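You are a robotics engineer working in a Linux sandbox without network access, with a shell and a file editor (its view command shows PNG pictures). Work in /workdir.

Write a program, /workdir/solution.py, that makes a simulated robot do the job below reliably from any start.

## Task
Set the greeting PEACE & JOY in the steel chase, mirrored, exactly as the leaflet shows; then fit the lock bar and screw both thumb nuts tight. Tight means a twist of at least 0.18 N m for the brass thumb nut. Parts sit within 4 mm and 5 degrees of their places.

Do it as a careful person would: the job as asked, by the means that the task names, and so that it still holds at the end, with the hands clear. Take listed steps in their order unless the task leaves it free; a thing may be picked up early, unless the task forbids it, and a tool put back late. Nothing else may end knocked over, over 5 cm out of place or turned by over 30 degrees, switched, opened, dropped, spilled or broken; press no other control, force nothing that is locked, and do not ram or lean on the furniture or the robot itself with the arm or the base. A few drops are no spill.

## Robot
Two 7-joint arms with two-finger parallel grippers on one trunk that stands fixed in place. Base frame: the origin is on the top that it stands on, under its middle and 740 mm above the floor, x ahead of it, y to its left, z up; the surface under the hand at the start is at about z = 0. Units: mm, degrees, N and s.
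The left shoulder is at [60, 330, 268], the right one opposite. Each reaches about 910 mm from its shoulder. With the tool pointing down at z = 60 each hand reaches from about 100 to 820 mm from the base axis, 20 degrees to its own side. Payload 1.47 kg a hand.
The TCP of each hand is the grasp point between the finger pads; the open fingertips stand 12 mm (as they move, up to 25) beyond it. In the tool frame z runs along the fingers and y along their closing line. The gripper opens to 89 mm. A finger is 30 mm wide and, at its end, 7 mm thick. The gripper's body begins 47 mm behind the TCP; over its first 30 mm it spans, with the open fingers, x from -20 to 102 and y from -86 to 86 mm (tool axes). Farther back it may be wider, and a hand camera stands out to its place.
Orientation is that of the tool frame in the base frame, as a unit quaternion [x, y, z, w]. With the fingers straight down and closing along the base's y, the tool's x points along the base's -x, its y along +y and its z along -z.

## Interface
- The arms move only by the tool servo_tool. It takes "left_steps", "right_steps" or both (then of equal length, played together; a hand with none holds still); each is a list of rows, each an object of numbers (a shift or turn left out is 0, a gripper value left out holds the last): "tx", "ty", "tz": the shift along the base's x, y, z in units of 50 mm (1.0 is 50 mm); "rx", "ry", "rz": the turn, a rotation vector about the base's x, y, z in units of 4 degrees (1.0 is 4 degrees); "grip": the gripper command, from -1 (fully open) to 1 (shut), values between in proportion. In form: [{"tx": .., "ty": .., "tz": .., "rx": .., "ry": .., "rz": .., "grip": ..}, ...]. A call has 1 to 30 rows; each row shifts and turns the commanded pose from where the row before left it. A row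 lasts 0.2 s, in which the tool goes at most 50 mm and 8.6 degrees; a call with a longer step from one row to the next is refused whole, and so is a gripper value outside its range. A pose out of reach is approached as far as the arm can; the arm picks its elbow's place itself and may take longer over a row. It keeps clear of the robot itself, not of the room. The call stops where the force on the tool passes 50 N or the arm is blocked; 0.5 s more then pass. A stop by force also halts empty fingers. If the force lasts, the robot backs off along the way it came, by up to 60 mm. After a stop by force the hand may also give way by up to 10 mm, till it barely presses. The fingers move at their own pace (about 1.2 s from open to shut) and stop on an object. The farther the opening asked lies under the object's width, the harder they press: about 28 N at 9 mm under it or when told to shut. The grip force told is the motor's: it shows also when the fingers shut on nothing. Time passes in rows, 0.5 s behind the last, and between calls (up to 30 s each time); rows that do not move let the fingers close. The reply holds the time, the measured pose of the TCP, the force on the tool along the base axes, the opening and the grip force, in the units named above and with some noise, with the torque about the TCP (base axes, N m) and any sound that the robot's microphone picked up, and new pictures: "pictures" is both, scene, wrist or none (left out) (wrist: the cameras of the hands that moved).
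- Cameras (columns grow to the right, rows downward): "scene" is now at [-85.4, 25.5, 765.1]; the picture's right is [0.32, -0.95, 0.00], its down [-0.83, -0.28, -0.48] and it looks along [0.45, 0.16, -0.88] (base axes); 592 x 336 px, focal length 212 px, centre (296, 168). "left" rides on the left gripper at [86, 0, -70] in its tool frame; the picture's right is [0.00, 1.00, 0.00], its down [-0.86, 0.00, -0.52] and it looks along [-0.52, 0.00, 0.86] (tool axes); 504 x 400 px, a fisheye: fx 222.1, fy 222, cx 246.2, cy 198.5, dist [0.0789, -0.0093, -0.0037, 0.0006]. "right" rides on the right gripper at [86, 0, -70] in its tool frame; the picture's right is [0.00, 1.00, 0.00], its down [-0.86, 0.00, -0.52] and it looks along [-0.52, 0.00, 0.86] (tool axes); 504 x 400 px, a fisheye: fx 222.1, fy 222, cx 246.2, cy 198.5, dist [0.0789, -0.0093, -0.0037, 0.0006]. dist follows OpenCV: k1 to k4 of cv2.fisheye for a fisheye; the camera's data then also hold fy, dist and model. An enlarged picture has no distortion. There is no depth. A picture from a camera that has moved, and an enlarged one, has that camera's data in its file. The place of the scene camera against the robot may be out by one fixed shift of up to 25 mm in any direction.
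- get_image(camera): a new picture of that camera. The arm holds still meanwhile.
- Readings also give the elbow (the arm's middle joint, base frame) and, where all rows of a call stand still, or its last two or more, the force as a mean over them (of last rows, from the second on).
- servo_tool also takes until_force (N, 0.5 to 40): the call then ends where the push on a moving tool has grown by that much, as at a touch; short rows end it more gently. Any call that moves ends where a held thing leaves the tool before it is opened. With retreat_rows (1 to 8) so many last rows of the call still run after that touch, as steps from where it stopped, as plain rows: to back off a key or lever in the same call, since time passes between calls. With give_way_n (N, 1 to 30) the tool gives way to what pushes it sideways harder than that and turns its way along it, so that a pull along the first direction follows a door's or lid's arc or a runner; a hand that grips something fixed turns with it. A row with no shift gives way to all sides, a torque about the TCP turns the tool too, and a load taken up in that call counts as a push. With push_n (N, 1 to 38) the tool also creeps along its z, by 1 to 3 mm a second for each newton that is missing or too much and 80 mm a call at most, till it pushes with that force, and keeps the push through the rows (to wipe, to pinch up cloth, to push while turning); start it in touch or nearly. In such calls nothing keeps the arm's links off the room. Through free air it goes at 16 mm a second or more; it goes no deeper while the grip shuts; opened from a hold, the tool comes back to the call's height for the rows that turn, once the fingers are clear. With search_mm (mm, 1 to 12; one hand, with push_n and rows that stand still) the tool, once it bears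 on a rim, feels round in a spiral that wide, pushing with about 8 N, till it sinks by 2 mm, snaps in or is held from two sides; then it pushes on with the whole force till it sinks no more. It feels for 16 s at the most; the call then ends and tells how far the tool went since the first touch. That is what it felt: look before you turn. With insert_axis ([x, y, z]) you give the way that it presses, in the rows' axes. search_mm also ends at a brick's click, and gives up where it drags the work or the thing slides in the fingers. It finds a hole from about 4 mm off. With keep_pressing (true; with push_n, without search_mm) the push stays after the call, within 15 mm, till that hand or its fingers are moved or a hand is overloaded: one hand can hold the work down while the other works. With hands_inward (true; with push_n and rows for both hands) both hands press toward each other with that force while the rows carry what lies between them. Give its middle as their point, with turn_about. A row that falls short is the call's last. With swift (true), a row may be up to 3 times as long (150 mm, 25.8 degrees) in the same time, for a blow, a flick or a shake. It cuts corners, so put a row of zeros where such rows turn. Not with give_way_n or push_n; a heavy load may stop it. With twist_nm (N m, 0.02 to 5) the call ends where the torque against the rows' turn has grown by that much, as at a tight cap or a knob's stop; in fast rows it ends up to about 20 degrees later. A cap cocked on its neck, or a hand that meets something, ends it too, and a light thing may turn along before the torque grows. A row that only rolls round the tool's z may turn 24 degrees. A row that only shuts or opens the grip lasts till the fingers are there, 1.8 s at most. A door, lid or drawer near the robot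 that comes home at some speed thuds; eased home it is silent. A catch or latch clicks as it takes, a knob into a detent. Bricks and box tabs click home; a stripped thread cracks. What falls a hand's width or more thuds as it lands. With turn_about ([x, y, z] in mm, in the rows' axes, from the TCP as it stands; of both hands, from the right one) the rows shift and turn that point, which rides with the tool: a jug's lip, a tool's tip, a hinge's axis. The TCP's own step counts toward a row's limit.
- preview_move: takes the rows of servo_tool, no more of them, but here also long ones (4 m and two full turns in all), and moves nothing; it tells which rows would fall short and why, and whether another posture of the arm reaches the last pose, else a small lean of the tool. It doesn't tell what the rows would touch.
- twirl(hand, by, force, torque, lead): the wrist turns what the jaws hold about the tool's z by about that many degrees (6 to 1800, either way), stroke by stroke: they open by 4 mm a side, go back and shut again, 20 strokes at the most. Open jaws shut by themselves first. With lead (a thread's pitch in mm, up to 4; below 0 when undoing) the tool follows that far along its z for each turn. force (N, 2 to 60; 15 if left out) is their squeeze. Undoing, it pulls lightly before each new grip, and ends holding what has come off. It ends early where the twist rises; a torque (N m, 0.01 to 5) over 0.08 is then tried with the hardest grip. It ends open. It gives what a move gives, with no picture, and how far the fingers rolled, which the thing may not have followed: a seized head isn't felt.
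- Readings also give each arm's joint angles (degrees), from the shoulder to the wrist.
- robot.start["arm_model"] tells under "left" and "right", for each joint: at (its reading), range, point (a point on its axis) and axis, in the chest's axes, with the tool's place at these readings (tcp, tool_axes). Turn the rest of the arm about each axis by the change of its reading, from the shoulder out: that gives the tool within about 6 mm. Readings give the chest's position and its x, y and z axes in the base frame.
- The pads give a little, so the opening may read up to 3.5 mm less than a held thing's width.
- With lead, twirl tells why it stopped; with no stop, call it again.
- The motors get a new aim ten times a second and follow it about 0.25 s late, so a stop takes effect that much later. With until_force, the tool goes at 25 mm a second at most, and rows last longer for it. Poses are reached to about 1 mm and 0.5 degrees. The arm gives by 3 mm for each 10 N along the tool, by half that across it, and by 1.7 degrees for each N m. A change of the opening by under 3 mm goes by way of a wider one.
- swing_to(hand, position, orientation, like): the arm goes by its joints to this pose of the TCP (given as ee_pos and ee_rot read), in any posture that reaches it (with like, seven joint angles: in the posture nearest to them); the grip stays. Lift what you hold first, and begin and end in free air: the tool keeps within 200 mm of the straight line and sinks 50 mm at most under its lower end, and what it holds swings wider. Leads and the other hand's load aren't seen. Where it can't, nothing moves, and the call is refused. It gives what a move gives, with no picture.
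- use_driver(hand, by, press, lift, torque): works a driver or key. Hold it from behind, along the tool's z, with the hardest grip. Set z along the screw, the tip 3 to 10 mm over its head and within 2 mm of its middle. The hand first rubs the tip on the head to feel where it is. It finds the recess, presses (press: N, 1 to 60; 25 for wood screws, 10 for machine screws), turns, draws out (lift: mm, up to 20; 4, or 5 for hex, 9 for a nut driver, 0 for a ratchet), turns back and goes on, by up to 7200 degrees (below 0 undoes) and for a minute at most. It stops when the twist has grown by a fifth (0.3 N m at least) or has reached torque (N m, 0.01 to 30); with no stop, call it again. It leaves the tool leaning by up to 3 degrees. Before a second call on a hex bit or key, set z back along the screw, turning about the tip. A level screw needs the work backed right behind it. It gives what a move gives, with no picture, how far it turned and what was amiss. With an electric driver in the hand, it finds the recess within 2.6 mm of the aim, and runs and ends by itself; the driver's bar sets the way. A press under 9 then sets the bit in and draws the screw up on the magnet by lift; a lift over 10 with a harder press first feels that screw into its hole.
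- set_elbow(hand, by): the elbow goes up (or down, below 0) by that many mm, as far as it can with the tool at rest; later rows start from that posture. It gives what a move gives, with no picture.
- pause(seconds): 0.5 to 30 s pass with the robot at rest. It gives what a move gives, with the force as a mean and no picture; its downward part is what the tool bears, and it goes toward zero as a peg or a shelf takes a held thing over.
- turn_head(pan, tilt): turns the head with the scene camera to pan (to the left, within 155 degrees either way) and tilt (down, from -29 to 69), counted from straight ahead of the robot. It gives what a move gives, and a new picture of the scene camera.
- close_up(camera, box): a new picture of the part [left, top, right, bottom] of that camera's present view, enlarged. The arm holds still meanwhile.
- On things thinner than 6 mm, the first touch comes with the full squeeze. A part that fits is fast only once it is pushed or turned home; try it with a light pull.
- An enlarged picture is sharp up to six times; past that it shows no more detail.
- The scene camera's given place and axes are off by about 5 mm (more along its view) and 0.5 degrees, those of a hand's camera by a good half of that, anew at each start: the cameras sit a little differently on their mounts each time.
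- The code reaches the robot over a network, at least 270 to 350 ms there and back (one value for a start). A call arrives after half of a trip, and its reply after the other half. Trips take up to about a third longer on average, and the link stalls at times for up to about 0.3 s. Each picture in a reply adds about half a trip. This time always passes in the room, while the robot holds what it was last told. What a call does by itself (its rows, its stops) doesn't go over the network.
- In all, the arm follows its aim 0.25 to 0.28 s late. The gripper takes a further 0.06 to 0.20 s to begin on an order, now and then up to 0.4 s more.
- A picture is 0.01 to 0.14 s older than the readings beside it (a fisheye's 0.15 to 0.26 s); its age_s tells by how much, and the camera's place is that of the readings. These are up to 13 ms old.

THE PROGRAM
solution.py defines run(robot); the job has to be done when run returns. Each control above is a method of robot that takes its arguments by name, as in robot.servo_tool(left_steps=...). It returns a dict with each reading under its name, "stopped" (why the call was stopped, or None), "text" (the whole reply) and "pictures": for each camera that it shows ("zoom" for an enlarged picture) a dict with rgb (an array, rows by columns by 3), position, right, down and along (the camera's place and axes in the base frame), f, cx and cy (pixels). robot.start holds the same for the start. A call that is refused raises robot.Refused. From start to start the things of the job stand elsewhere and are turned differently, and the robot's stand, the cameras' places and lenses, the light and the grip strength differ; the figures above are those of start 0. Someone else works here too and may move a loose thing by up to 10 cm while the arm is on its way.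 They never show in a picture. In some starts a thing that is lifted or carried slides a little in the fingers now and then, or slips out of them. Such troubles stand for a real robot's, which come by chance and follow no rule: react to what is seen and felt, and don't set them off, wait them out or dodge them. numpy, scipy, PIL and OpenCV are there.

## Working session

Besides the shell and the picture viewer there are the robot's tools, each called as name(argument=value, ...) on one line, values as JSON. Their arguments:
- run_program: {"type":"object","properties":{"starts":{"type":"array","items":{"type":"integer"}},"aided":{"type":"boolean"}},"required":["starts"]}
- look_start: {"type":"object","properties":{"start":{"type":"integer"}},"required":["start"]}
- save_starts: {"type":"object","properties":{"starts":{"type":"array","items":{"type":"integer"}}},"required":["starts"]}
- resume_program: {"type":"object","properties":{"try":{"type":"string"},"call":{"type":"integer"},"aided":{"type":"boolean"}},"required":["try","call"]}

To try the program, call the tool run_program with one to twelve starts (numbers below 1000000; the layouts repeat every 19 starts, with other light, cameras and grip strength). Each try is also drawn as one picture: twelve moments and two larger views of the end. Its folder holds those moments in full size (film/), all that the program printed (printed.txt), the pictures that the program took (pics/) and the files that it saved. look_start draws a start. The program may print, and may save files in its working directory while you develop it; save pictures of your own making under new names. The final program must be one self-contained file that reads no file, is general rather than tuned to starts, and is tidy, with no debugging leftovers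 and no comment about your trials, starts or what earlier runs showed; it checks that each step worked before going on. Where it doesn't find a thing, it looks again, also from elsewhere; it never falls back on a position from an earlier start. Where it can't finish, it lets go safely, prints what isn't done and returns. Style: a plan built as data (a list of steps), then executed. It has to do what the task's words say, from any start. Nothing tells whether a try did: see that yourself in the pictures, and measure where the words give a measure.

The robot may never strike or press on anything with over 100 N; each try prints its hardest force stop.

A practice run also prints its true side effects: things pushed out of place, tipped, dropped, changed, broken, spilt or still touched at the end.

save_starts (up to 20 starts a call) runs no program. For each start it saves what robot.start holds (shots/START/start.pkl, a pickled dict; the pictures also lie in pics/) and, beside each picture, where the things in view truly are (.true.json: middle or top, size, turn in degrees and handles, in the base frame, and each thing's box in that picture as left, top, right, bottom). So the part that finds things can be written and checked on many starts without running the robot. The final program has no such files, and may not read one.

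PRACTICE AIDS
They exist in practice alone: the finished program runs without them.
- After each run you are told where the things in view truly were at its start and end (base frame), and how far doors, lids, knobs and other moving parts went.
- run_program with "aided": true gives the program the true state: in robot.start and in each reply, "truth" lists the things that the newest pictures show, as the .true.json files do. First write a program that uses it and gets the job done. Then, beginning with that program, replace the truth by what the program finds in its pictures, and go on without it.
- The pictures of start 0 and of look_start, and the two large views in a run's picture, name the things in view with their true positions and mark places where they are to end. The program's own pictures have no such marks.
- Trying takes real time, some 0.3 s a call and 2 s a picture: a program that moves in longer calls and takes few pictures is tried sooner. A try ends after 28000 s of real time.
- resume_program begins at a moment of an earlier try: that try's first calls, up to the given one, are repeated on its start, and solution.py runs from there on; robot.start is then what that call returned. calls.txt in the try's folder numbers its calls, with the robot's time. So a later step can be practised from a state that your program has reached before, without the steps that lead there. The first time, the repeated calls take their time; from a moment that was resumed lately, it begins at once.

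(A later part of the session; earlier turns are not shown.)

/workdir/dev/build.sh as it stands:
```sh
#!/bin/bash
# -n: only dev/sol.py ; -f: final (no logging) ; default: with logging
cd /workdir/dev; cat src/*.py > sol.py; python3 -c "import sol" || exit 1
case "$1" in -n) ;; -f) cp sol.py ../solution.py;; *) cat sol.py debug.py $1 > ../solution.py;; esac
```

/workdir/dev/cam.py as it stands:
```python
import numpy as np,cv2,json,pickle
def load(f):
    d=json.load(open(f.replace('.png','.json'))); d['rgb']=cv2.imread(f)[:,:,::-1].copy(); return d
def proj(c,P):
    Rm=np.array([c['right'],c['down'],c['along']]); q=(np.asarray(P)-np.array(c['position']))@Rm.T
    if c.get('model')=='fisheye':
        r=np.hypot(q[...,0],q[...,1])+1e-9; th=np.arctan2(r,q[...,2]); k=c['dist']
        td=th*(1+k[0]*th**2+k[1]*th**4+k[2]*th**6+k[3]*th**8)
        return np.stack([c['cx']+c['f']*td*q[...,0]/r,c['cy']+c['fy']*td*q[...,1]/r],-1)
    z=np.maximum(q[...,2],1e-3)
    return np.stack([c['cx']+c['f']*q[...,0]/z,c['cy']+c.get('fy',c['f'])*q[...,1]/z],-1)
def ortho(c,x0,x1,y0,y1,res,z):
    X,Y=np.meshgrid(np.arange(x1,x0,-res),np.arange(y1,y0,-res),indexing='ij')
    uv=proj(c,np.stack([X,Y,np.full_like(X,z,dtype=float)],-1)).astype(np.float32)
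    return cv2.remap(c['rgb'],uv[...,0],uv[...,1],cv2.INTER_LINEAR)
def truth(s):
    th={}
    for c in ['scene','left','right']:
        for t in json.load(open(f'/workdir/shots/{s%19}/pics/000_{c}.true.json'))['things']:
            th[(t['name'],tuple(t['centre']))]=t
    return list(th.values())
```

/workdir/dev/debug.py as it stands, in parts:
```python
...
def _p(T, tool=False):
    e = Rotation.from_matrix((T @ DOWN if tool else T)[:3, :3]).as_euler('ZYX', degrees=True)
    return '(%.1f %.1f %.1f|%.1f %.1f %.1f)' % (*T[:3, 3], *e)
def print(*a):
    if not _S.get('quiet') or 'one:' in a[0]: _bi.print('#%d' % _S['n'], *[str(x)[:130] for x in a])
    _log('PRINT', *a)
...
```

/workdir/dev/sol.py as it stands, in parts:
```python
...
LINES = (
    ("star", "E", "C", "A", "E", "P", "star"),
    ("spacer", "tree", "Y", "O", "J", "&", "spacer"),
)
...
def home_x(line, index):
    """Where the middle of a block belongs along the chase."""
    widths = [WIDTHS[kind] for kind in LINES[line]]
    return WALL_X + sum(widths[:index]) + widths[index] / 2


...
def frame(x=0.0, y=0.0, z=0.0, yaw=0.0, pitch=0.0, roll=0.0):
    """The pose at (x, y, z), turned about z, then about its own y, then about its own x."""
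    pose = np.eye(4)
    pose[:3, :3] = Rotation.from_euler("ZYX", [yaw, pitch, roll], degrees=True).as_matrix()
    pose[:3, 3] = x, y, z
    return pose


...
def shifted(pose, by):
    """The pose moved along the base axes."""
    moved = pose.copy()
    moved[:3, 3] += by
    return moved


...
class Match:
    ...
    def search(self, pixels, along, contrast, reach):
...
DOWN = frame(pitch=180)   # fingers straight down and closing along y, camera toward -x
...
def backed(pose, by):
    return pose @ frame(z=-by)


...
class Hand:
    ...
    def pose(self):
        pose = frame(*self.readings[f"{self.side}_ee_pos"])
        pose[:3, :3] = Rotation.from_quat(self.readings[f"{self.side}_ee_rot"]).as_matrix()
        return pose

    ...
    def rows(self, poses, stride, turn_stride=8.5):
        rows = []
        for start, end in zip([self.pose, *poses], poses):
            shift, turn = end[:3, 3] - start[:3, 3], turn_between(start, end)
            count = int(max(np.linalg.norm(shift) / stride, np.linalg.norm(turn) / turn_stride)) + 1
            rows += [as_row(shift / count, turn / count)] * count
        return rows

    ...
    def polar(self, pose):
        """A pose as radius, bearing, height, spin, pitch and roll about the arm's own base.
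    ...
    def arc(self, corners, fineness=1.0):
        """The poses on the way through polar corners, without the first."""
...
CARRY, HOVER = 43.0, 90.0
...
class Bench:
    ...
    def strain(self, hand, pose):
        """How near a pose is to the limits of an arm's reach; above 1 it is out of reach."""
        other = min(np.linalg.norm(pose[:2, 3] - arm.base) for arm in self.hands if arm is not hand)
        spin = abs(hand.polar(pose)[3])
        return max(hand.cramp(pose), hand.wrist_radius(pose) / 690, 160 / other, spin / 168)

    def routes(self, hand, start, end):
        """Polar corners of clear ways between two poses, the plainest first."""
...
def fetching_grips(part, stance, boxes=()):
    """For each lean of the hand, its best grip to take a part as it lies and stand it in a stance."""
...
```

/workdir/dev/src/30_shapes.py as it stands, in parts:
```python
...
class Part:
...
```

run_program(starts=[9,15,16,17,18], aided=true)

```text
start 9: the program ran to its end; ended at 1631 s after 988 calls; force stops 0; side effects: none; picture: runs/014_start9/film.png
truly, at the start (base frame, mm): steel type chase middle [230.0, 274.0, 16.0], turned -67.0 degrees; red star type middle [168.0, 7.0, 12.0], turned -124.0 degrees; letter e type middle [183.0, 462.0, 12.0], turned -120.0 degrees; letter c type middle [441.0, 76.0, 12.0], turned -100.0 degrees; letter a type middle [283.0, 567.0, 12.0], turned -85.0 degrees; letter e type middle [296.0, -6.0, 12.0], turned -62.0 degrees; letter p type middle [282.0, 450.0, 12.0], turned -96.0 degrees; red star type middle [463.0, 543.0, 12.0], turned -62.0 degrees; grey spacer middle [361.0, 459.0, 10.0], turned -72.0 degrees; green tree type middle [425.0, -2.0, 12.0], turned -55.0 degrees; letter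 y type middle [103.0, 490.0, 12.0], turned -132.0 degrees; letter o type middle [144.0, 91.0, 12.0], turned -85.0 degrees; letter j type middle [379.0, 539.0, 12.0], turned -85.0 degrees; ampersand type middle [279.0, 70.0, 12.0], turned -84.0 degrees; grey spacer middle [353.0, 95.0, 10.0], turned -80.0 degrees; alloy lock bar middle [384.0, 348.0, 6.0], turned 4.0 degrees
truly, at the end (base frame, mm): steel type chase middle [230.0, 273.0, 16.0], turned -67.0 degrees; red star type middle [284.0, 220.0, 20.0], turned -68.0 degrees; letter e type middle [263.0, 267.0, 20.0], turned -67.0 degrees; letter c type middle [241.0, 320.0, 20.0], turned -67.0 degrees; letter a type middle [253.0, 293.0, 20.0], turned -67.0 degrees; letter e type middle [232.0, 343.0, 20.0], turned -67.0 degrees; letter p type middle [273.0, 245.0, 20.0], turned -67.0 degrees; red star type middle [222.0, 367.0, 20.0], turned -67.0 degrees; grey spacer middle [231.0, 196.0, 18.0], turned -67.0 degrees; green tree type middle [178.0, 324.0, 20.0], turned -67.0 degrees; letter y type middle [189.0, 299.0, 20.0], turned -67.0 degrees; letter o type middle [200.0, 271.0, 20.0], turned -67.0 degrees; letter j type middle [210.0, 249.0, 20.0], turned -67.0 degrees; ampersand type middle [220.0, 224.0, 20.0], turned -67.0 degrees; grey spacer middle [168.0, 348.0, 18.0], turned -67.0 degrees; alloy lock bar middle [269.0, 180.0, 14.0], turned -67.0 degrees
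#71 set star as block 1 of line 1: the star has shifted in the fingers
#72 have the hands empty and up: the star slipped out of the fingers
#165 set star as block 1 of line 1: the star slipped out of the fingers
#470 set tree as block 2 of line 2: the tree is not where it should be
#781 put the upper thumb nut on its stud: the nut slipped out of the fingers
#988 Done: the greeting is set and locked.

start 15: the program ran to its end; ended at 1334 s after 752 calls; force stops 0; side effects: none; picture: runs/014_start15/film.png
truly, at the start (base frame, mm): steel type chase middle [266.0, 264.0, 16.0], turned -90.0 degrees; red star type middle [204.0, 1.0, 12.0], turned -83.0 degrees; letter e type middle [138.0, 409.0, 12.0], turned -116.0 degrees; letter c type middle [430.0, 66.0, 12.0], turned -108.0 degrees; letter a type middle [346.0, 538.0, 12.0], turned -90.0 degrees; letter e type middle [225.0, 106.0, 12.0], turned -97.0 degrees; letter p type middle [274.0, 432.0, 12.0], turned -75.0 degrees; red star type middle [416.0, 567.0, 12.0], turned -72.0 degrees; grey spacer middle [346.0, 424.0, 10.0], turned -56.0 degrees; green tree type middle [385.0, 13.0, 12.0], turned -66.0 degrees; letter y type middle [170.0, 520.0, 12.0], turned -88.0 degrees; letter o type middle [145.0, 113.0, 12.0], turned -81.0 degrees; letter j type middle [248.0, 501.0, 12.0], turned -64.0 degrees; ampersand type middle [324.0, 71.0, 12.0], turned -104.0 degrees; grey spacer middle [452.0, 155.0, 10.0], turned -52.0 degrees; alloy lock bar middle [406.0, 363.0, 6.0], turned -2.0 degrees
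truly, at the end (base frame, mm): steel type chase middle [266.0, 264.0, 16.0], turned -90.0 degrees; red star type middle [294.0, 354.0, 20.0], turned -90.0 degrees; letter e type middle [294.0, 245.0, 20.0], turned -90.0 degrees; letter c type middle [295.0, 303.0, 20.0], turned -90.0 degrees; letter a type middle [294.0, 273.0, 20.0], turned -90.0 degrees; letter e type middle [295.0, 327.0, 20.0], turned -90.0 degrees; letter p type middle [294.0, 221.0, 20.0], turned -90.0 degrees; red star type middle [294.0, 194.0, 20.0], turned -90.0 degrees; grey spacer middle [237.0, 192.0, 18.0], turned -90.0 degrees; green tree type middle [237.0, 331.0, 20.0], turned -90.0 degrees; letter y type middle [238.0, 303.0, 20.0], turned -90.0 degrees; letter o type middle [237.0, 273.0, 20.0], turned -90.0 degrees; letter j type middle [237.0, 249.0, 20.0], turned -90.0 degrees; ampersand type middle [237.0, 222.0, 20.0], turned -90.0 degrees; grey spacer middle [238.0, 356.0, 18.0], turned -90.0 degrees; alloy lock bar middle [266.0, 163.0, 14.0], turned -91.0 degrees
#441 set O as block 4 of line 2: the O is not where it should be
#752 Done: the greeting is set and locked.

start 16: the program ran to its end; ended at 1229 s after 687 calls; force stops 0; side effects: none; picture: runs/014_start16/film.png
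truly, at the start (base frame, mm): steel type chase middle [228.0, 281.0, 16.0], turned -78.0 degrees; red star type middle [156.0, 19.0, 12.0], turned -77.0 degrees; letter e type middle [293.0, 471.0, 12.0], turned -100.0 degrees; letter c type middle [476.0, 104.0, 12.0], turned -93.0 degrees; letter a type middle [368.0, 547.0, 12.0], turned -84.0 degrees; letter e type middle [311.0, -9.0, 12.0], turned -76.0 degrees; letter p type middle [353.0, 347.0, 12.0], turned -128.0 degrees; red star type middle [349.0, 465.0, 12.0], turned -90.0 degrees; grey spacer middle [401.0, 404.0, 10.0], turned -83.0 degrees; green tree type middle [374.0, -26.0, 12.0], turned -93.0 degrees; letter y type middle [116.0, 498.0, 12.0], turned -78.0 degrees; letter o type middle [183.0, 74.0, 12.0], turned -104.0 degrees; letter j type middle [253.0, 538.0, 12.0], turned -107.0 degrees; ampersand type middle [284.0, 88.0, 12.0], turned -102.0 degrees; grey spacer middle [360.0, 67.0, 10.0], turned -80.0 degrees; alloy lock bar middle [404.0, 298.0, 6.0], turned 0.0 degrees
truly, at the end (base frame, mm): steel type chase middle [228.0, 281.0, 16.0], turned -79.0 degrees; red star type middle [238.0, 375.0, 20.0], turned -79.0 degrees; letter e type middle [259.0, 269.0, 20.0], turned -79.0 degrees; letter c type middle [248.0, 325.0, 20.0], turned -79.0 degrees; letter a type middle [253.0, 296.0, 20.0], turned -79.0 degrees; letter e type middle [243.0, 349.0, 20.0], turned -79.0 degrees; letter p type middle [264.0, 245.0, 20.0], turned -79.0 degrees; red star type middle [270.0, 218.0, 20.0], turned -79.0 degrees; grey spacer middle [214.0, 205.0, 18.0], turned -79.0 degrees; green tree type middle [186.0, 341.0, 20.0], turned -79.0 degrees; letter y type middle [192.0, 314.0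, 20.0], turned -79.0 degrees; letter o type middle [198.0, 285.0, 20.0], turned -79.0 degrees; letter j type middle [203.0, 261.0, 20.0], turned -79.0 degrees; ampersand type middle [209.0, 234.0, 20.0], turned -79.0 degrees; grey spacer middle [182.0, 366.0, 18.0], turned -78.0 degrees; alloy lock bar middle [248.0, 181.0, 14.0], turned -78.0 degrees
#508 set spacer as block 7 of line 2: the spacer has slid too far in the fingers
#687 Done: the greeting is set and locked.

start 17: the program ran to its end; ended at 559 s after 423 calls; force stops 0; side effects: none; picture: runs/014_start17/film.png
truly, at the start (base frame, mm): steel type chase middle [288.0, 255.0, 16.0], turned -83.0 degrees; red star type middle [139.0, 4.0, 12.0], turned -113.0 degrees; letter e type middle [148.0, 463.0, 12.0], turned -106.0 degrees; letter c type middle [462.0, 73.0, 12.0], turned -83.0 degrees; letter a type middle [361.0, 541.0, 12.0], turned -89.0 degrees; letter e type middle [324.0, -28.0, 12.0], turned -102.0 degrees; letter p type middle [271.0, 446.0, 12.0], turned -109.0 degrees; red star type middle [422.0, 563.0, 12.0], turned -56.0 degrees; grey spacer middle [388.0, 454.0, 10.0], turned -114.0 degrees; green tree type middle [386.0, -21.0, 12.0], turned -56.0 degrees; letter y type middle [129.0, 400.0, 12.0], turned -98.0 degrees; letter o type middle [131.0, 206.0, 12.0], turned -134.0 degrees; letter j type middle [297.0, 519.0, 12.0], turned -90.0 degrees; ampersand type middle [287.0, 71.0, 12.0], turned -94.0 degrees; grey spacer middle [350.0, 92.0, 10.0], turned -81.0 degrees; alloy lock bar middle [417.0, 317.0, 6.0], turned -15.0 degrees
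truly, at the end (base frame, mm): steel type chase middle [288.0, 255.0, 16.0], turned -83.0 degrees; red star type middle [306.0, 347.0, 20.0], turned -83.0 degrees; letter e type middle [319.0, 240.0, 20.0], turned -83.0 degrees; letter c type middle [312.0, 297.0, 20.0], turned -83.0 degrees; letter a type middle [316.0, 267.0, 20.0], turned -83.0 degrees; letter e type middle [309.0, 321.0, 20.0], turned -83.0 degrees; letter p type middle [322.0, 216.0, 20.0], turned -83.0 degrees; red star type middle [325.0, 189.0, 20.0], turned -83.0 degrees; grey spacer middle [388.0, 454.0, 10.0], turned -114.0 degrees; green tree type middle [252.0, 318.0, 20.0], turned -83.0 degrees; letter y type middle [129.0, 400.0, 12.0], turned -98.0 degrees; letter o type middle [131.0, 206.0, 12.0], turned -134.0 degrees; letter j type middle [297.0, 519.0, 12.0], turned -90.0 degrees; ampersand type middle [287.0, 71.0, 12.0], turned -94.0 degrees; grey spacer middle [249.0, 343.0, 18.0], turned -83.0 degrees; alloy lock bar middle [417.0, 317.0, 6.0], turned -15.0 degrees
#149 set A as block 4 of line 1: the A is not where it should be
#369 set Y as block 3 of line 2: neither hand can bring the Y to its place
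#375 set Y as block 3 of line 2: neither hand can bring the Y to its place
#381 set Y as block 3 of line 2: neither hand can bring the Y to its place
#387 set Y as block 3 of line 2: neither hand can bring the Y to its place
#393 set Y as block 3 of line 2: neither hand can bring the Y to its place
#399 set Y as block 3 of line 2: neither hand can bring the Y to its place
#405 set Y as block 3 of line 2: neither hand can bring the Y to its place
#411 set Y as block 3 of line 2: neither hand can bring the Y to its place
#417 set Y as block 3 of line 2: neither hand can bring the Y to its place
#423 set Y as block 3 of line 2: neither hand can bring the Y to its place
#423 Not done: set Y as block 3 of line 2; set O as block 4 of line 2; set J as block 5 of line 2; set & as block 6 of line 2; set spacer as bloc

start 18: the program ran to its end; ended at 732 s after 504 calls; force stops 0; side effects: none; picture: runs/014_start18/film.png
truly, at the start (base frame, mm): steel type chase middle [294.0, 270.0, 16.0], turned -80.0 degrees; red star type middle [165.0, 45.0, 12.0], turned -96.0 degrees; letter e type middle [275.0, 464.0, 12.0], turned -94.0 degrees; letter c type middle [416.0, 72.0, 12.0], turned -94.0 degrees; letter a type middle [358.0, 523.0, 12.0], turned -97.0 degrees; letter e type middle [247.0, -19.0, 12.0], turned -124.0 degrees; letter p type middle [335.0, 462.0, 12.0], turned -94.0 degrees; red star type middle [453.0, 551.0, 12.0], turned -99.0 degrees; grey spacer middle [402.0, 455.0, 10.0], turned -96.0 degrees; green tree type middle [374.0, -26.0, 12.0], turned -91.0 degrees; letter y type middle [201.0, 496.0, 12.0], turned -57.0 degrees; letter o type middle [228.0, 83.0, 12.0], turned -114.0 degrees; letter j type middle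 [230.0, 550.0, 12.0], turned -116.0 degrees; ampersand type middle [289.0, 65.0, 12.0], turned -93.0 degrees; grey spacer middle [362.0, 100.0, 10.0], turned -92.0 degrees; alloy lock bar middle [430.0, 355.0, 6.0], turned -3.0 degrees
truly, at the end (base frame, mm): steel type chase middle [294.0, 270.0, 16.0], turned -80.0 degrees; red star type middle [306.0, 363.0, 20.0], turned -80.0 degrees; letter e type middle [325.0, 256.0, 20.0], turned -80.0 degrees; letter c type middle [315.0, 313.0, 20.0], turned -80.0 degrees; letter a type middle [320.0, 284.0, 20.0], turned -80.0 degrees; letter e type middle [311.0, 337.0, 20.0], turned -80.0 degrees; letter p type middle [329.0, 233.0, 20.0], turned -80.0 degrees; red star type middle [334.0, 206.0, 20.0], turned -80.0 degrees; grey spacer middle [278.0, 194.0, 18.0], turned -80.0 degrees; green tree type middle [255.0, 331.0, 20.0], turned -80.0 degrees; letter y type middle [259.0, 304.0, 20.0], turned -80.0 degrees; letter o type middle [264.0, 274.0, 20.0], turned -80.0 degrees; letter j type middle [268.0, 250.0, 20.0], turned -80.0 degrees; ampersand type middle [272.0, 223.0, 20.0], turned -80.0 degrees; grey spacer middle [250.0, 356.0, 18.0], turned -80.0 degrees; alloy lock bar middle [311.0, 170.0, 14.0], turned -81.0 degrees
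#500 fit the lock bar: the bar does not sit in its place
#500 stand up what has fallen: neither hand can get at it
#500 stand up what has fallen: neither hand can get at it
#500 stand up what has fallen: neither hand can get at it
#500 stand up what has fallen: neither hand can get at it
#500 stand up what has fallen: neither hand can get at it
#500 stand up what has fallen: neither hand can get at it
#500 stand up what has fallen: neither hand can get at it
#500 stand up what has fallen: neither hand can get at it
#500 stand up what has fallen: neither hand can get at it
#500 stand up what has fallen: neither hand can get at it
#504 Not done: stand up what has fallen; fit the lock bar; put the upper thumb nut on its stud; screw the upper thumb nut tight; put the lower th
```

```bash
cd /workdir/runs; grep -B7 -m1 "neither" 014_start17/out.txt | cut -c1-300; echo; grep -B12 -m1 "does not sit" 014_start18/out.txt | cut -c1-200;  grep -B3 -m1 "slid too" 014_start16/out.txt | cut -c1-200
```

```text
#363 t519 R go.move [6] (299.6 -270.6 271.4|-165.1 0.0 -0.2)  w 45.2 F [-0.1, 1.2, -0.1] J3 7 EY -335  
#364   preview {'left_steps': 6} left hand would fall short: row 5, 6 (row 5: the arm would meet the robot's body; short by 34.0 mm and 0.0 degrees; no clear posture reaches the last pose from here; it does with the tool turned by [3.0, 26.0, -15.0] degrees about the base axes)
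#365   preview {'left_steps': 4} left hand would fall short: row 4 (row 4: the arm would meet the robot's body; short by 39.0 mm and 0.0 degrees; no clear posture reaches the last pose from here; it does with the tool turned by [3.0, 26.0, -15.0] degrees about the base axes)
#366   preview {'left_steps': 7} left hand would fall short: row 6, 7 (row 6: the arm would meet the robot's body; short by 43.0 mm and 0.0 degrees; no clear posture reaches the last pose from here)
#367   preview {'left_steps': 4} left hand would fall short: row 3, 4 (row 3: the arm would meet the robot's body; short by 42.0 mm and 0.0 degrees; no clear posture reaches the last pose from here)
#368   preview {'left_steps': 7} left hand would fall short: row 6, 7 (row 6: the arm would meet the robot's body; short by 29.0 mm and 0.0 degrees; no clear posture reaches the last pose from here)
#369   preview {'left_steps': 8} left hand would fall short: row 7, 8 (row 7: the arm would meet the robot's body; short by 20.0 mm and 0.0 degrees; no clear posture reaches the last pose from here)
PRINT set Y as block 3 of line 2: neither hand can bring the Y to its place

#489 t696 L go.move [5] (310.7 168.9 73.1|-170.2 -0.2 -0.1) load (102.6 -0.2 42.6|0.1 -0.0 -0.4) w 27.9 F [0.8, -1.0, -1.3] J3 13 EY 332  
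   v490 fit_held ['bar'] (309.4 169.2 41.1|-80.3 0.1 -0.2) d (-0.0 -0.8 -0.9|-0.1 0.0 0.1) a 0.86 in chase (102.1 -0.8 41.1|0.0 0.1 -0.2)
   v490 fit_held bar d (-0.0 -0.8 -0.9|-0.1 0.0 0.1) a 0.86
#491 t697 L insert.move [1] (312.6 168.8 66.2|-170.2 -0.2 -0.1) load (102.2 0.1 34.8|-0.2 -0.0 -0.2) w 27.9 F [0.8, 0.4, -1.0] J3 13 EY 326  
#492 t698 L settle.move [1] (311.3 170.1 65.9|-170.2 0.3 -0.4) load (100.5 -0.7 34.5|-0.2 0.3 0.2) w 27.9 F [0.0, 0.2, -1.9] J3 14 EY 329  
#493 t699 L settle.move [1] (313.0 169.5 66.8|-169.7 -0.0 0.3) load (101.8 0.7 35.4|0.4 -0.5 -0.1) w 27.9 F [1.7, -0.3, -1.7] J3 13 EY 328  
#494 t700 L settle.move [1] (311.5 168.6 66.8|-170.2 0.3 -0.4) load (102.0 -0.8 35.4|-0.2 0.3 0.2) w 27.9 F [0.0, -0.2, -1.7] J3 14 EY 327  
#495 t702 L insert.feel [10, 3.0] (312.1 169.5 61.7|-170.2 0.3 -0.4) load (101.2 -0.1 30.3|-0.2 0.3 0.2) w 27.9 F [0.2, -1.0, -1.0] J3 14 EY 323 STOP stopped in row 7 (left hand): touch 
#496 t704 L lower.feel [5, 8] (311.8 169.3 56.1|-170.2 0.2 -0.4) load (101.4 -0.4 24.7|-0.2 0.3 0.1) w 27.9 F [-0.5, -0.2, -1.1] J3 14 EY 323  
#497 t706 L release.grip [1] (312.0 169.3 56.3|-170.1 -0.2 -0.2)  w 36.5 F [0.9, -0.4, 0.1] J3 14 EY 321  
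#499 t707 L draw_back.move [3] (312.5 170.1 121.6|-170.2 0.0 -0.1)  w 36.5 F [0.8, 0.1, -0.2] J3 12 EY 346  
   v500 sees ['bar'] (310.1 169.8 5.5|-80.9 0.0 0.0) d (-0.6 -0.4 -2.5|-0.7 0.0 0.0) a 0.99 in chase (100.8 -0.8 5.5|-0.7 0.0 0.0)
PRINT fit the lock bar: the bar does not sit in its place
   v508 fit_held ['spacer'] (216.5 198.1 47.4|-79.2 -10.2 0.9) d (9.8 -0.0 6.1|0.1 5.0 0.0) a 0.54 in chase (79.8 -27.6 47.4|-0.4 -10.2 0.9)
   v508 fit_held ['spacer'] (216.1 208.7 48.0|-77.4 17.2 0.6) d (3.5 1.7 7.4|1.7 2.3 -0.4) a 0.51 in chase (69.3 -25.9 48.0|1.4 17.2 0.6)
   v508 fit_held spacer d (1.6 -0.5 3.3|0.5 1.7 0.0) a 0.83
PRINT set spacer as block 7 of line 2: the spacer has slid too far in the fingers
```

```bash
cd /workdir/runs; for r in 011_start[23678] 014_start9 014_start15 014_start16; do echo $r $(grep -A1 "torque asked" $r/out.txt | grep -o "nut'\] ([^|]*" | awk '{print $4}') bar $(grep "\['bar'\].*in chase (10" $r/out.txt | grep -v held | head -1 | grep -o "in chase.*") start $(grep -B4 "== screw" $r/out.txt | grep -o "nut'\] ([^|]*" | awk '{print $4}'); done; cd ../dev; cat > q2.py <<'E'
from cam import *
import numpy as np
o=[]
for s in range(19):
    for t in truth(s):
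        c=np.array(t['centre'][:2])-(60,330); r=np.linalg.norm(c)
        if r<135: b=np.degrees(np.arctan2(c[1],c[0])); o.append((round(r),s,t['name'][:10],round(b),round((t['yaw']-b+45)%90-45)))
print(sorted(o))
E
python3 q2.py
```

```text
011_start2 bar in chase (101.3 -1.7 8.0|-0.3 0.0 0.0) start
011_start3 bar in chase (101.9 -0.6 8.0|0.6 0.0 0.0) start
011_start6 bar in chase (101.9 0.3 8.0|-0.7 0.0 0.0) start
011_start7 bar in chase (100.6 -0.3 8.0|0.1 0.0 0.0) start
011_start8 bar in chase (101.4 -0.4 8.0|-0.3 0.0 0.0) start
014_start9 19.4 19.8 bar in chase (101.9 -0.6 7.2|-0.2 0.0 0.0) start 24.9 24.9
014_start15 19.0 19.3 bar in chase (102.0 0.0 6.3|-0.8 0.0 0.0) start 25.1 24.9
014_start16 19.7 19.7 bar in chase (102.3 0.3 7.1|-0.2 0.0 0.0) start 25.6 25.5
[(98, 17, 'letter y t', 45, 37), (101, 0, 'letter y t', 32, -26), (101, 6, 'letter y t', 44, 4), (106, 13, 'letter y t', 64, -27), (111, 15, 'letter e t', 45, 19), (112, 4, 'letter e t', -82, -30), (112, 5, 'letter e t', 24, 38), (132, 5, 'letter y t', 70, -11), (133, 4, 'letter y t', 28, -22), (135, 5, 'letter o t', -81, -21)]
```

```bash
cd /workdir/dev; cat > x3.py <<'E'
import re
def run(robot):
    bench=Bench(robot); hand=bench.hands[1]
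    def test(hand,g):
        way=next(bench.routes(hand,hand.pose,backed(g,HOVER)),None)
        if not way: return 'noway'
        t=robot.preview_move(**{hand.side+'_steps':hand.rows([*hand.arc(way,.2),g,shifted(g,(0,0,CARRY))],np.inf,np.inf)})['text']
        if 'fall short' not in t: return 'ok'
        m=re.search(r'fall short: row ([\d, ]+) \(row \d+: (.*?); short by ([\d.]+)',t)
        return '%s%d:%s'%(m[2].split()[-1][:4],m[1].count(',')+1,m[3][:-2]) if m else '?'
    part=Part('Y',frame(129,400,0,-98))
    for g in fetching_grips(part,frame()):
        T=part.pose@g.pose
        for h in bench.hands:
            if bench.strain(h,T)<1.1: _bi.print(h.side,_p(T,True),'strain %.2f spin %.0f'%(bench.strain(h,T),h.polar(T)[3]),test(h,T))
    for r in (90,110):
      for lean in (-30,45,60):
        out=[]
        for off in (-50,-35,-15,15,35,50):
            T=frame(*hand.base,16,45)@frame(r,0,0,off)@(frame(pitch=lean) if lean>0 else frame(yaw=180,pitch=lean))@DOWN@frame(z=-24)
            out.append(test(hand,T))
        _bi.print(r,lean,out)
E
./build.sh x3.py
```

```text
(no output)
```

run_program(starts=[17], aided=true)

```text
start 17: the program ran to its end; ended at 20 s after 47 calls; force stops 0; side effects: none; picture: runs/015_start17/film.png
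truly, at the start (base frame, mm): steel type chase middle [288.0, 255.0, 16.0], turned -83.0 degrees; red star type middle [139.0, 4.0, 12.0], turned -113.0 degrees; letter e type middle [148.0, 463.0, 12.0], turned -106.0 degrees; letter c type middle [462.0, 73.0, 12.0], turned -83.0 degrees; letter a type middle [361.0, 541.0, 12.0], turned -89.0 degrees; letter e type middle [324.0, -28.0, 12.0], turned -102.0 degrees; letter p type middle [271.0, 446.0, 12.0], turned -109.0 degrees; red star type middle [422.0, 563.0, 12.0], turned -56.0 degrees; grey spacer middle [388.0, 454.0, 10.0], turned -114.0 degrees; green tree type middle [386.0, -21.0, 12.0], turned -56.0 degrees; letter y type middle [129.0, 400.0, 12.0], turned -98.0 degrees; letter o type middle [131.0, 206.0, 12.0], turned -134.0 degrees; letter j type middle [297.0, 519.0, 12.0], turned -90.0 degrees; ampersand type middle [287.0, 71.0, 12.0], turned -94.0 degrees; grey spacer middle [350.0, 92.0, 10.0], turned -81.0 degrees; alloy lock bar middle [417.0, 317.0, 6.0], turned -15.0 degrees
truly, at the end (base frame, mm): steel type chase middle [288.0, 255.0, 16.0], turned -83.0 degrees; red star type middle [139.0, 4.0, 12.0], turned -113.0 degrees; letter e type middle [148.0, 463.0, 12.0], turned -106.0 degrees; letter c type middle [462.0, 73.0, 12.0], turned -83.0 degrees; letter a type middle [361.0, 541.0, 12.0], turned -89.0 degrees; letter e type middle [324.0, -28.0, 12.0], turned -102.0 degrees; letter p type middle [271.0, 446.0, 12.0], turned -109.0 degrees; red star type middle [422.0, 563.0, 12.0], turned -56.0 degrees; grey spacer middle [388.0, 454.0, 10.0], turned -114.0 degrees; green tree type middle [386.0, -21.0, 12.0], turned -56.0 degrees; letter y type middle [129.0, 400.0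, 12.0], turned -98.0 degrees; letter o type middle [131.0, 206.0, 12.0], turned -134.0 degrees; letter j type middle [297.0, 519.0, 12.0], turned -90.0 degrees; ampersand type middle [287.0, 71.0, 12.0], turned -94.0 degrees; grey spacer middle [350.0, 92.0, 10.0], turned -81.0 degrees; alloy lock bar middle [417.0, 317.0, 6.0], turned -15.0 degrees
left (130.3 409.1 41.8|-98.0 -45.0 0.0) strain 0.76 spin 34 body1:22
left (138.4 398.7 42.2|172.0 -45.0 0.0) strain 0.80 spin -49 body2:43
left (145.2 397.7 28.7|-8.0 60.0 0.0) strain 0.79 spin 134 body2:25
left (131.2 415.8 28.4|82.0 60.0 -0.0) strain 0.88 spin -148 ok
left (112.8 402.3 28.7|172.0 60.0 0.0) strain 1.09 spin -62 body3:43
left (130.1 408.0 32.0|82.0 30.0 0.0) strain 0.94 spin -146 body2:35
left (130.5 410.5 31.9|82.0 45.0 0.0) strain 0.87 spin -147 ok
left (137.2 398.8 32.3|172.0 -30.0 0.0) strain 0.99 spin -50 body2:63
left (130.1 408.0 32.0|-98.0 -30.0 0.0) strain 0.94 spin 34 body1:43
left (137.2 398.8 32.3|-8.0 30.0 0.0) strain 0.99 spin 130 body2:63
left (139.8 398.5 32.3|-8.0 45.0 0.0) strain 0.80 spin 131 body2:40
90 -30 ['body2:63', 'body2:36', 'body1:33', 'ok', 'body2:6', 'body2:32']
90 45 ['body2:38', 'body2:18', 'ok', 'ok', 'ok', 'body2:17']
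90 60 ['body2:25', 'body2:10', 'ok', 'ok', 'ok', 'body2:7']
110 -30 ['body2:27', 'ok', 'ok', 'ok', 'ok', 'ok']
110 45 ['body2:11', 'ok', 'ok', 'ok', 'ok', 'ok']
110 60 ['body1:40', 'ok', 'ok', 'ok', 'ok', 'ok']
```

```bash
cd /workdir/dev; cat > stat.py <<'E'
import glob,re,sys,numpy as np
from sol import LINES,home_x
np.set_printoptions(suppress=True,precision=1,linewidth=200)
for r in sorted(sum([glob.glob('/workdir/runs/'+p) for p in sys.argv[1:]],[])):
    t=open(r+'/out.txt').read()
    z=np.array([float(m) for m in re.findall(r'pick.grip \[1\] \(\S+ \S+ (3\d\.\d)\|\S+ -?0\.\d \S+\)  w 3[56]',t)])
    d=np.array([[float(x) for x in m] for m in re.findall(r'fit_held \w+ d \((\S+) (\S+) (\S+)\|',t)])
    e=[]
    for k,x,y in re.findall(r"sees \['(\S+)'\] .*? a (?:0.[5-9]|1).* in chase \((\S+) (\S+) 8.0\|",t):
        x,y=float(x),float(y); line=int(y<0)
        if k in LINES[line]: e.append((min((x-home_x(line,i) for i,kk in enumerate(LINES[line]) if kk==k),key=abs),abs(y)-28.5))
    e=np.array(e); e=e[abs(e[:,0])<5]
    print(r[-11:],'pickz',np.percentile(z,[0,50,100]),'held dz',np.percentile(d[:,2],[0,50,100]),'dx',np.median(d[:,0]),'ex',np.percentile(e[:,0],[0,50,100]),'ey',np.percentile(e[:,1],[0,100]),'search',t.count('[3, 6, 3]'),t.count('[3, 6, 5]'))
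E
python3 stat.py '013*' '014*'
```

```text
013_start13 pickz [34.5 35.5 37.4] held dz [-4.6  0.5  1.4] dx -0.2 ex [-1.4 -0.2  1.1] ey [-0.5  0.8] search 3 0
013_start14 pickz [33.9 35.7 37.5] held dz [-2.7 -0.2  0.6] dx 0.2 ex [-1.1 -0.3  0.5] ey [-1.1  0.7] search 2 0
013_start16 pickz [34.5 35.5 36.8] held dz [-0.4  0.6  1. ] dx -0.4 ex [-0.7 -0.6  0.2] ey [-0.6  0.5] search 1 0
/013_start9 pickz [34.4 36.  37.3] held dz [-1.4  0.6  1.5] dx -0.6499999999999999 ex [-0.1  0.4  1. ] ey [-0.5 -0.1] search 1 0
014_start15 pickz [34.5 35.2 37.1] held dz [-2.1 -0.1  0.9] dx 0.15000000000000002 ex [-1.   0.   1.8] ey [-0.6  0.5] search 5 0
014_start16 pickz [34.7 35.4 36.6] held dz [-3.8  0.4  3.3] dx -0.2 ex [-1.  -0.3  1. ] ey [-0.5  0.6] search 1 0
014_start17 pickz [34.3 35.2 37. ] held dz [-3.5  0.   1. ] dx 0.3 ex [-1.1 -0.5 -0.2] ey [-0.2  0.2] search 1 0
014_start18 pickz [34.4 35.6 37.4] held dz [-1.1 -0.1  1.2] dx 0.15000000000000002 ex [-2.  -0.7  1.7] ey [-1.2  0.6] search 5 0
/014_start9 pickz [33.8 35.2 36.7] held dz [-2.3  0.2  1.4] dx 0.0 ex [-0.8 -0.1  0.8] ey [-1.2  0.5] search 6 0
```

```bash
cd /workdir/dev && mv stat.py stats1.py 2>/dev/null; wc -l src/*.py; cat src/10_head.py src/20_geometry.py
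```

```text
   52 src/10_head.py
   59 src/15_glyphs.py
  119 src/20_geometry.py
  191 src/30_shapes.py
  192 src/40_vision.py
  246 src/45_search.py
  144 src/47_fallen.py
  218 src/50_hand.py
  310 src/60_bench.py
  258 src/70_handling.py
  224 src/80_job.py
 2013 total
"""Set PEACE & JOY in the steel chase, fit the lock bar and tighten both thumb nuts.

The job is the list of steps that build_plan() returns; run() executes it. Lengths are in mm,
angles in degrees, and a pose is a 4 x 4 matrix in the base frame. A part's own frame has its
origin in the middle of its foot, x along the line of type, y toward the glyph's top and z up.
"""
from collections import Counter, deque
from dataclasses import dataclass, replace
from functools import lru_cache
from itertools import islice, product
from typing import Callable

import cv2
import numpy as np
from scipy.ndimage import gaussian_filter1d
from scipy.spatial.transform import Rotation

# ---------------------------------------------------------------------------------------------
# The kit
# ---------------------------------------------------------------------------------------------

# The leaflet's two lines, each from the chase's closed end, and their channels' middles.
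LINES = (
    ("star", "E", "C", "A", "E", "P", "star"),
    ("spacer", "tree", "Y", "O", "J", "&", "spacer"),
)
LINE_Y = (28.5, -28.5)
WIDTHS = {"P": 25, "E": 23, "A": 33, "C": 27, "&": 35, "J": 19, "O": 31, "Y": 29,
          "star": 30, "tree": 26, "spacer": 25}
BLOCK_LENGTH, BLOCK_HEIGHT, GLYPH_TOP = 36.0, 20.0, 23.0
BED_Z, RAIL_Z, STUD_Z = 8.0, 18.0, 32.0
WALL_X, RAIL_END_X, STUD_X = -105.0, 86.0, 101.7
STUD_Y = (40.0, -40.0)
BAR_SIZE = (28.0, 124.0, 12.0)
NUT_SIZE = (26.0, 26.0, 24.0)
BAR_TOP, THREAD_Z = BED_Z + BAR_SIZE[2], 26.0   # a nut rests at THREAD_Z till it is turned
LEAFLET_WIDTH, LEAFLET_LENGTH, LEAFLET_SLOPE = 420.0, 297.0, 60.0


def home_x(line, index):
    """Where the middle of a block belongs along the chase."""
    widths = [WIDTHS[kind] for kind in LINES[line]]
    return WALL_X + sum(widths[:index]) + widths[index] / 2


def leeway(line, index):
    """How far short of home a block may stay and still leave room to put the next one in."""
    kind, *following = LINES[line][index:]
    if not following:
        return 0.0
    return RAIL_END_X + 4 - WIDTHS[following[0]] - WIDTHS[kind] / 2 - home_x(line, index)



# ---------------------------------------------------------------------------------------------
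# Geometry
# ---------------------------------------------------------------------------------------------

def frame(x=0.0, y=0.0, z=0.0, yaw=0.0, pitch=0.0, roll=0.0):
    """The pose at (x, y, z), turned about z, then about its own y, then about its own x."""
    pose = np.eye(4)
    pose[:3, :3] = Rotation.from_euler("ZYX", [yaw, pitch, roll], degrees=True).as_matrix()
    pose[:3, 3] = x, y, z
    return pose


def nudge(delta):
    """The pose given by a shift and a rotation vector."""
    pose = np.eye(4)
    pose[:3, :3] = cv2.Rodrigues(np.radians(delta[3:6]))[0]
    pose[:3, 3] = delta[:3]
    return pose


def shifted(pose, by):
    """The pose moved along the base axes."""
    moved = pose.copy()
    moved[:3, 3] += by
    return moved


def inverse(pose):
    return np.linalg.inv(pose)


def transform(pose, points):
    return np.asarray(points, float) @ pose[:3, :3].T + pose[:3, 3]


def wrapped(angle, period=360.0):
    return (angle + period / 2) % period - period / 2


def heading(vector):
    return float(np.degrees(np.arctan2(vector[1], vector[0])))


def yaw_of(pose):
    return heading(pose[:, 0])


def lean_of(pose):
    """The angle between a pose's z axis and straight up."""
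    return float(np.degrees(np.arccos(np.clip(pose[2, 2], -1, 1))))


def turn_between(start, end):
    """The rotation vector about the base axes that takes one pose's axes to the other's."""
    return Rotation.from_matrix(end[:3, :3] @ start[:3, :3].T).as_rotvec(degrees=True)


def apart(first, second):
    """The level distance between two poses."""
    return float(np.linalg.norm(first[:2, 3] - second[:2, 3]))


def around(point, reach):
    """The corners of a level square about a point."""
    return point[:2] - reach, point[:2] + reach


def unit(vectors):
    return vectors / (np.linalg.norm(vectors, axis=-1, keepdims=True) + 1e-12)


class Box:
    """A box between two corners of a frame."""

    def __init__(self, pose, low, high):
        self.pose, self.low, self.high = pose, np.array(low, float), np.array(high, float)
        self.into = inverse(pose)

    def at(self, pose):
        return Box(pose @ self.pose, self.low, self.high)

    def distance(self, points):
        """Signed distances of points from the box."""
        local = transform(self.into, points)
        over = np.maximum(self.low - local, local - self.high)
        return np.linalg.norm(np.maximum(over, 0), axis=-1) + np.minimum(over.max(axis=-1), 0)

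    def crossing(self, eye, points, margin=0.0):
        """At what share of the way from the eye to each point the box, grown by margin, begins."""
        start = transform(self.into, eye)
        along = transform(self.into, points) - start + 1e-9
        first, second = (self.low - margin - start) / along, (self.high + margin - start) / along
        enter = np.minimum(first, second).max(axis=-1)
        leave = np.maximum(first, second).min(axis=-1)
        return np.where((enter < leave) & (leave > 0), enter, np.inf)

    def hides(self, eye, points, margin):
        return self.crossing(eye, points, margin) < 1


# A box standing on each of its six faces, upright first, and the 24 turns that keep it square.
FACES_DOWN = [frame(), frame(pitch=90), frame(pitch=-90), frame(roll=90), frame(roll=-90),
              frame(roll=180)]
SQUARE_TURNS = [frame(yaw=yaw) @ face for face in FACES_DOWN for yaw in range(0, 360, 90)]


def fingertip(opening):
    """How far the fingertips stand beyond the TCP; they swing on 55 mm links."""
    return float(np.sqrt(55.0 ** 2 - (opening / 2 - 9.5) ** 2) - 29.8)


def finger_boxes(opening):
    """Each finger's plate and the rib on its back, in the tool frame."""
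    tip, inner = fingertip(opening), opening / 2
    return [box for side in (frame(), frame(yaw=180)) for box in (
        Box(side, (-15.5, inner, tip - 60), (15.5, inner + 7, tip)),
        Box(side, (-10, inner + 7, tip - 60), (10, inner + 15, tip - 8)))]
```

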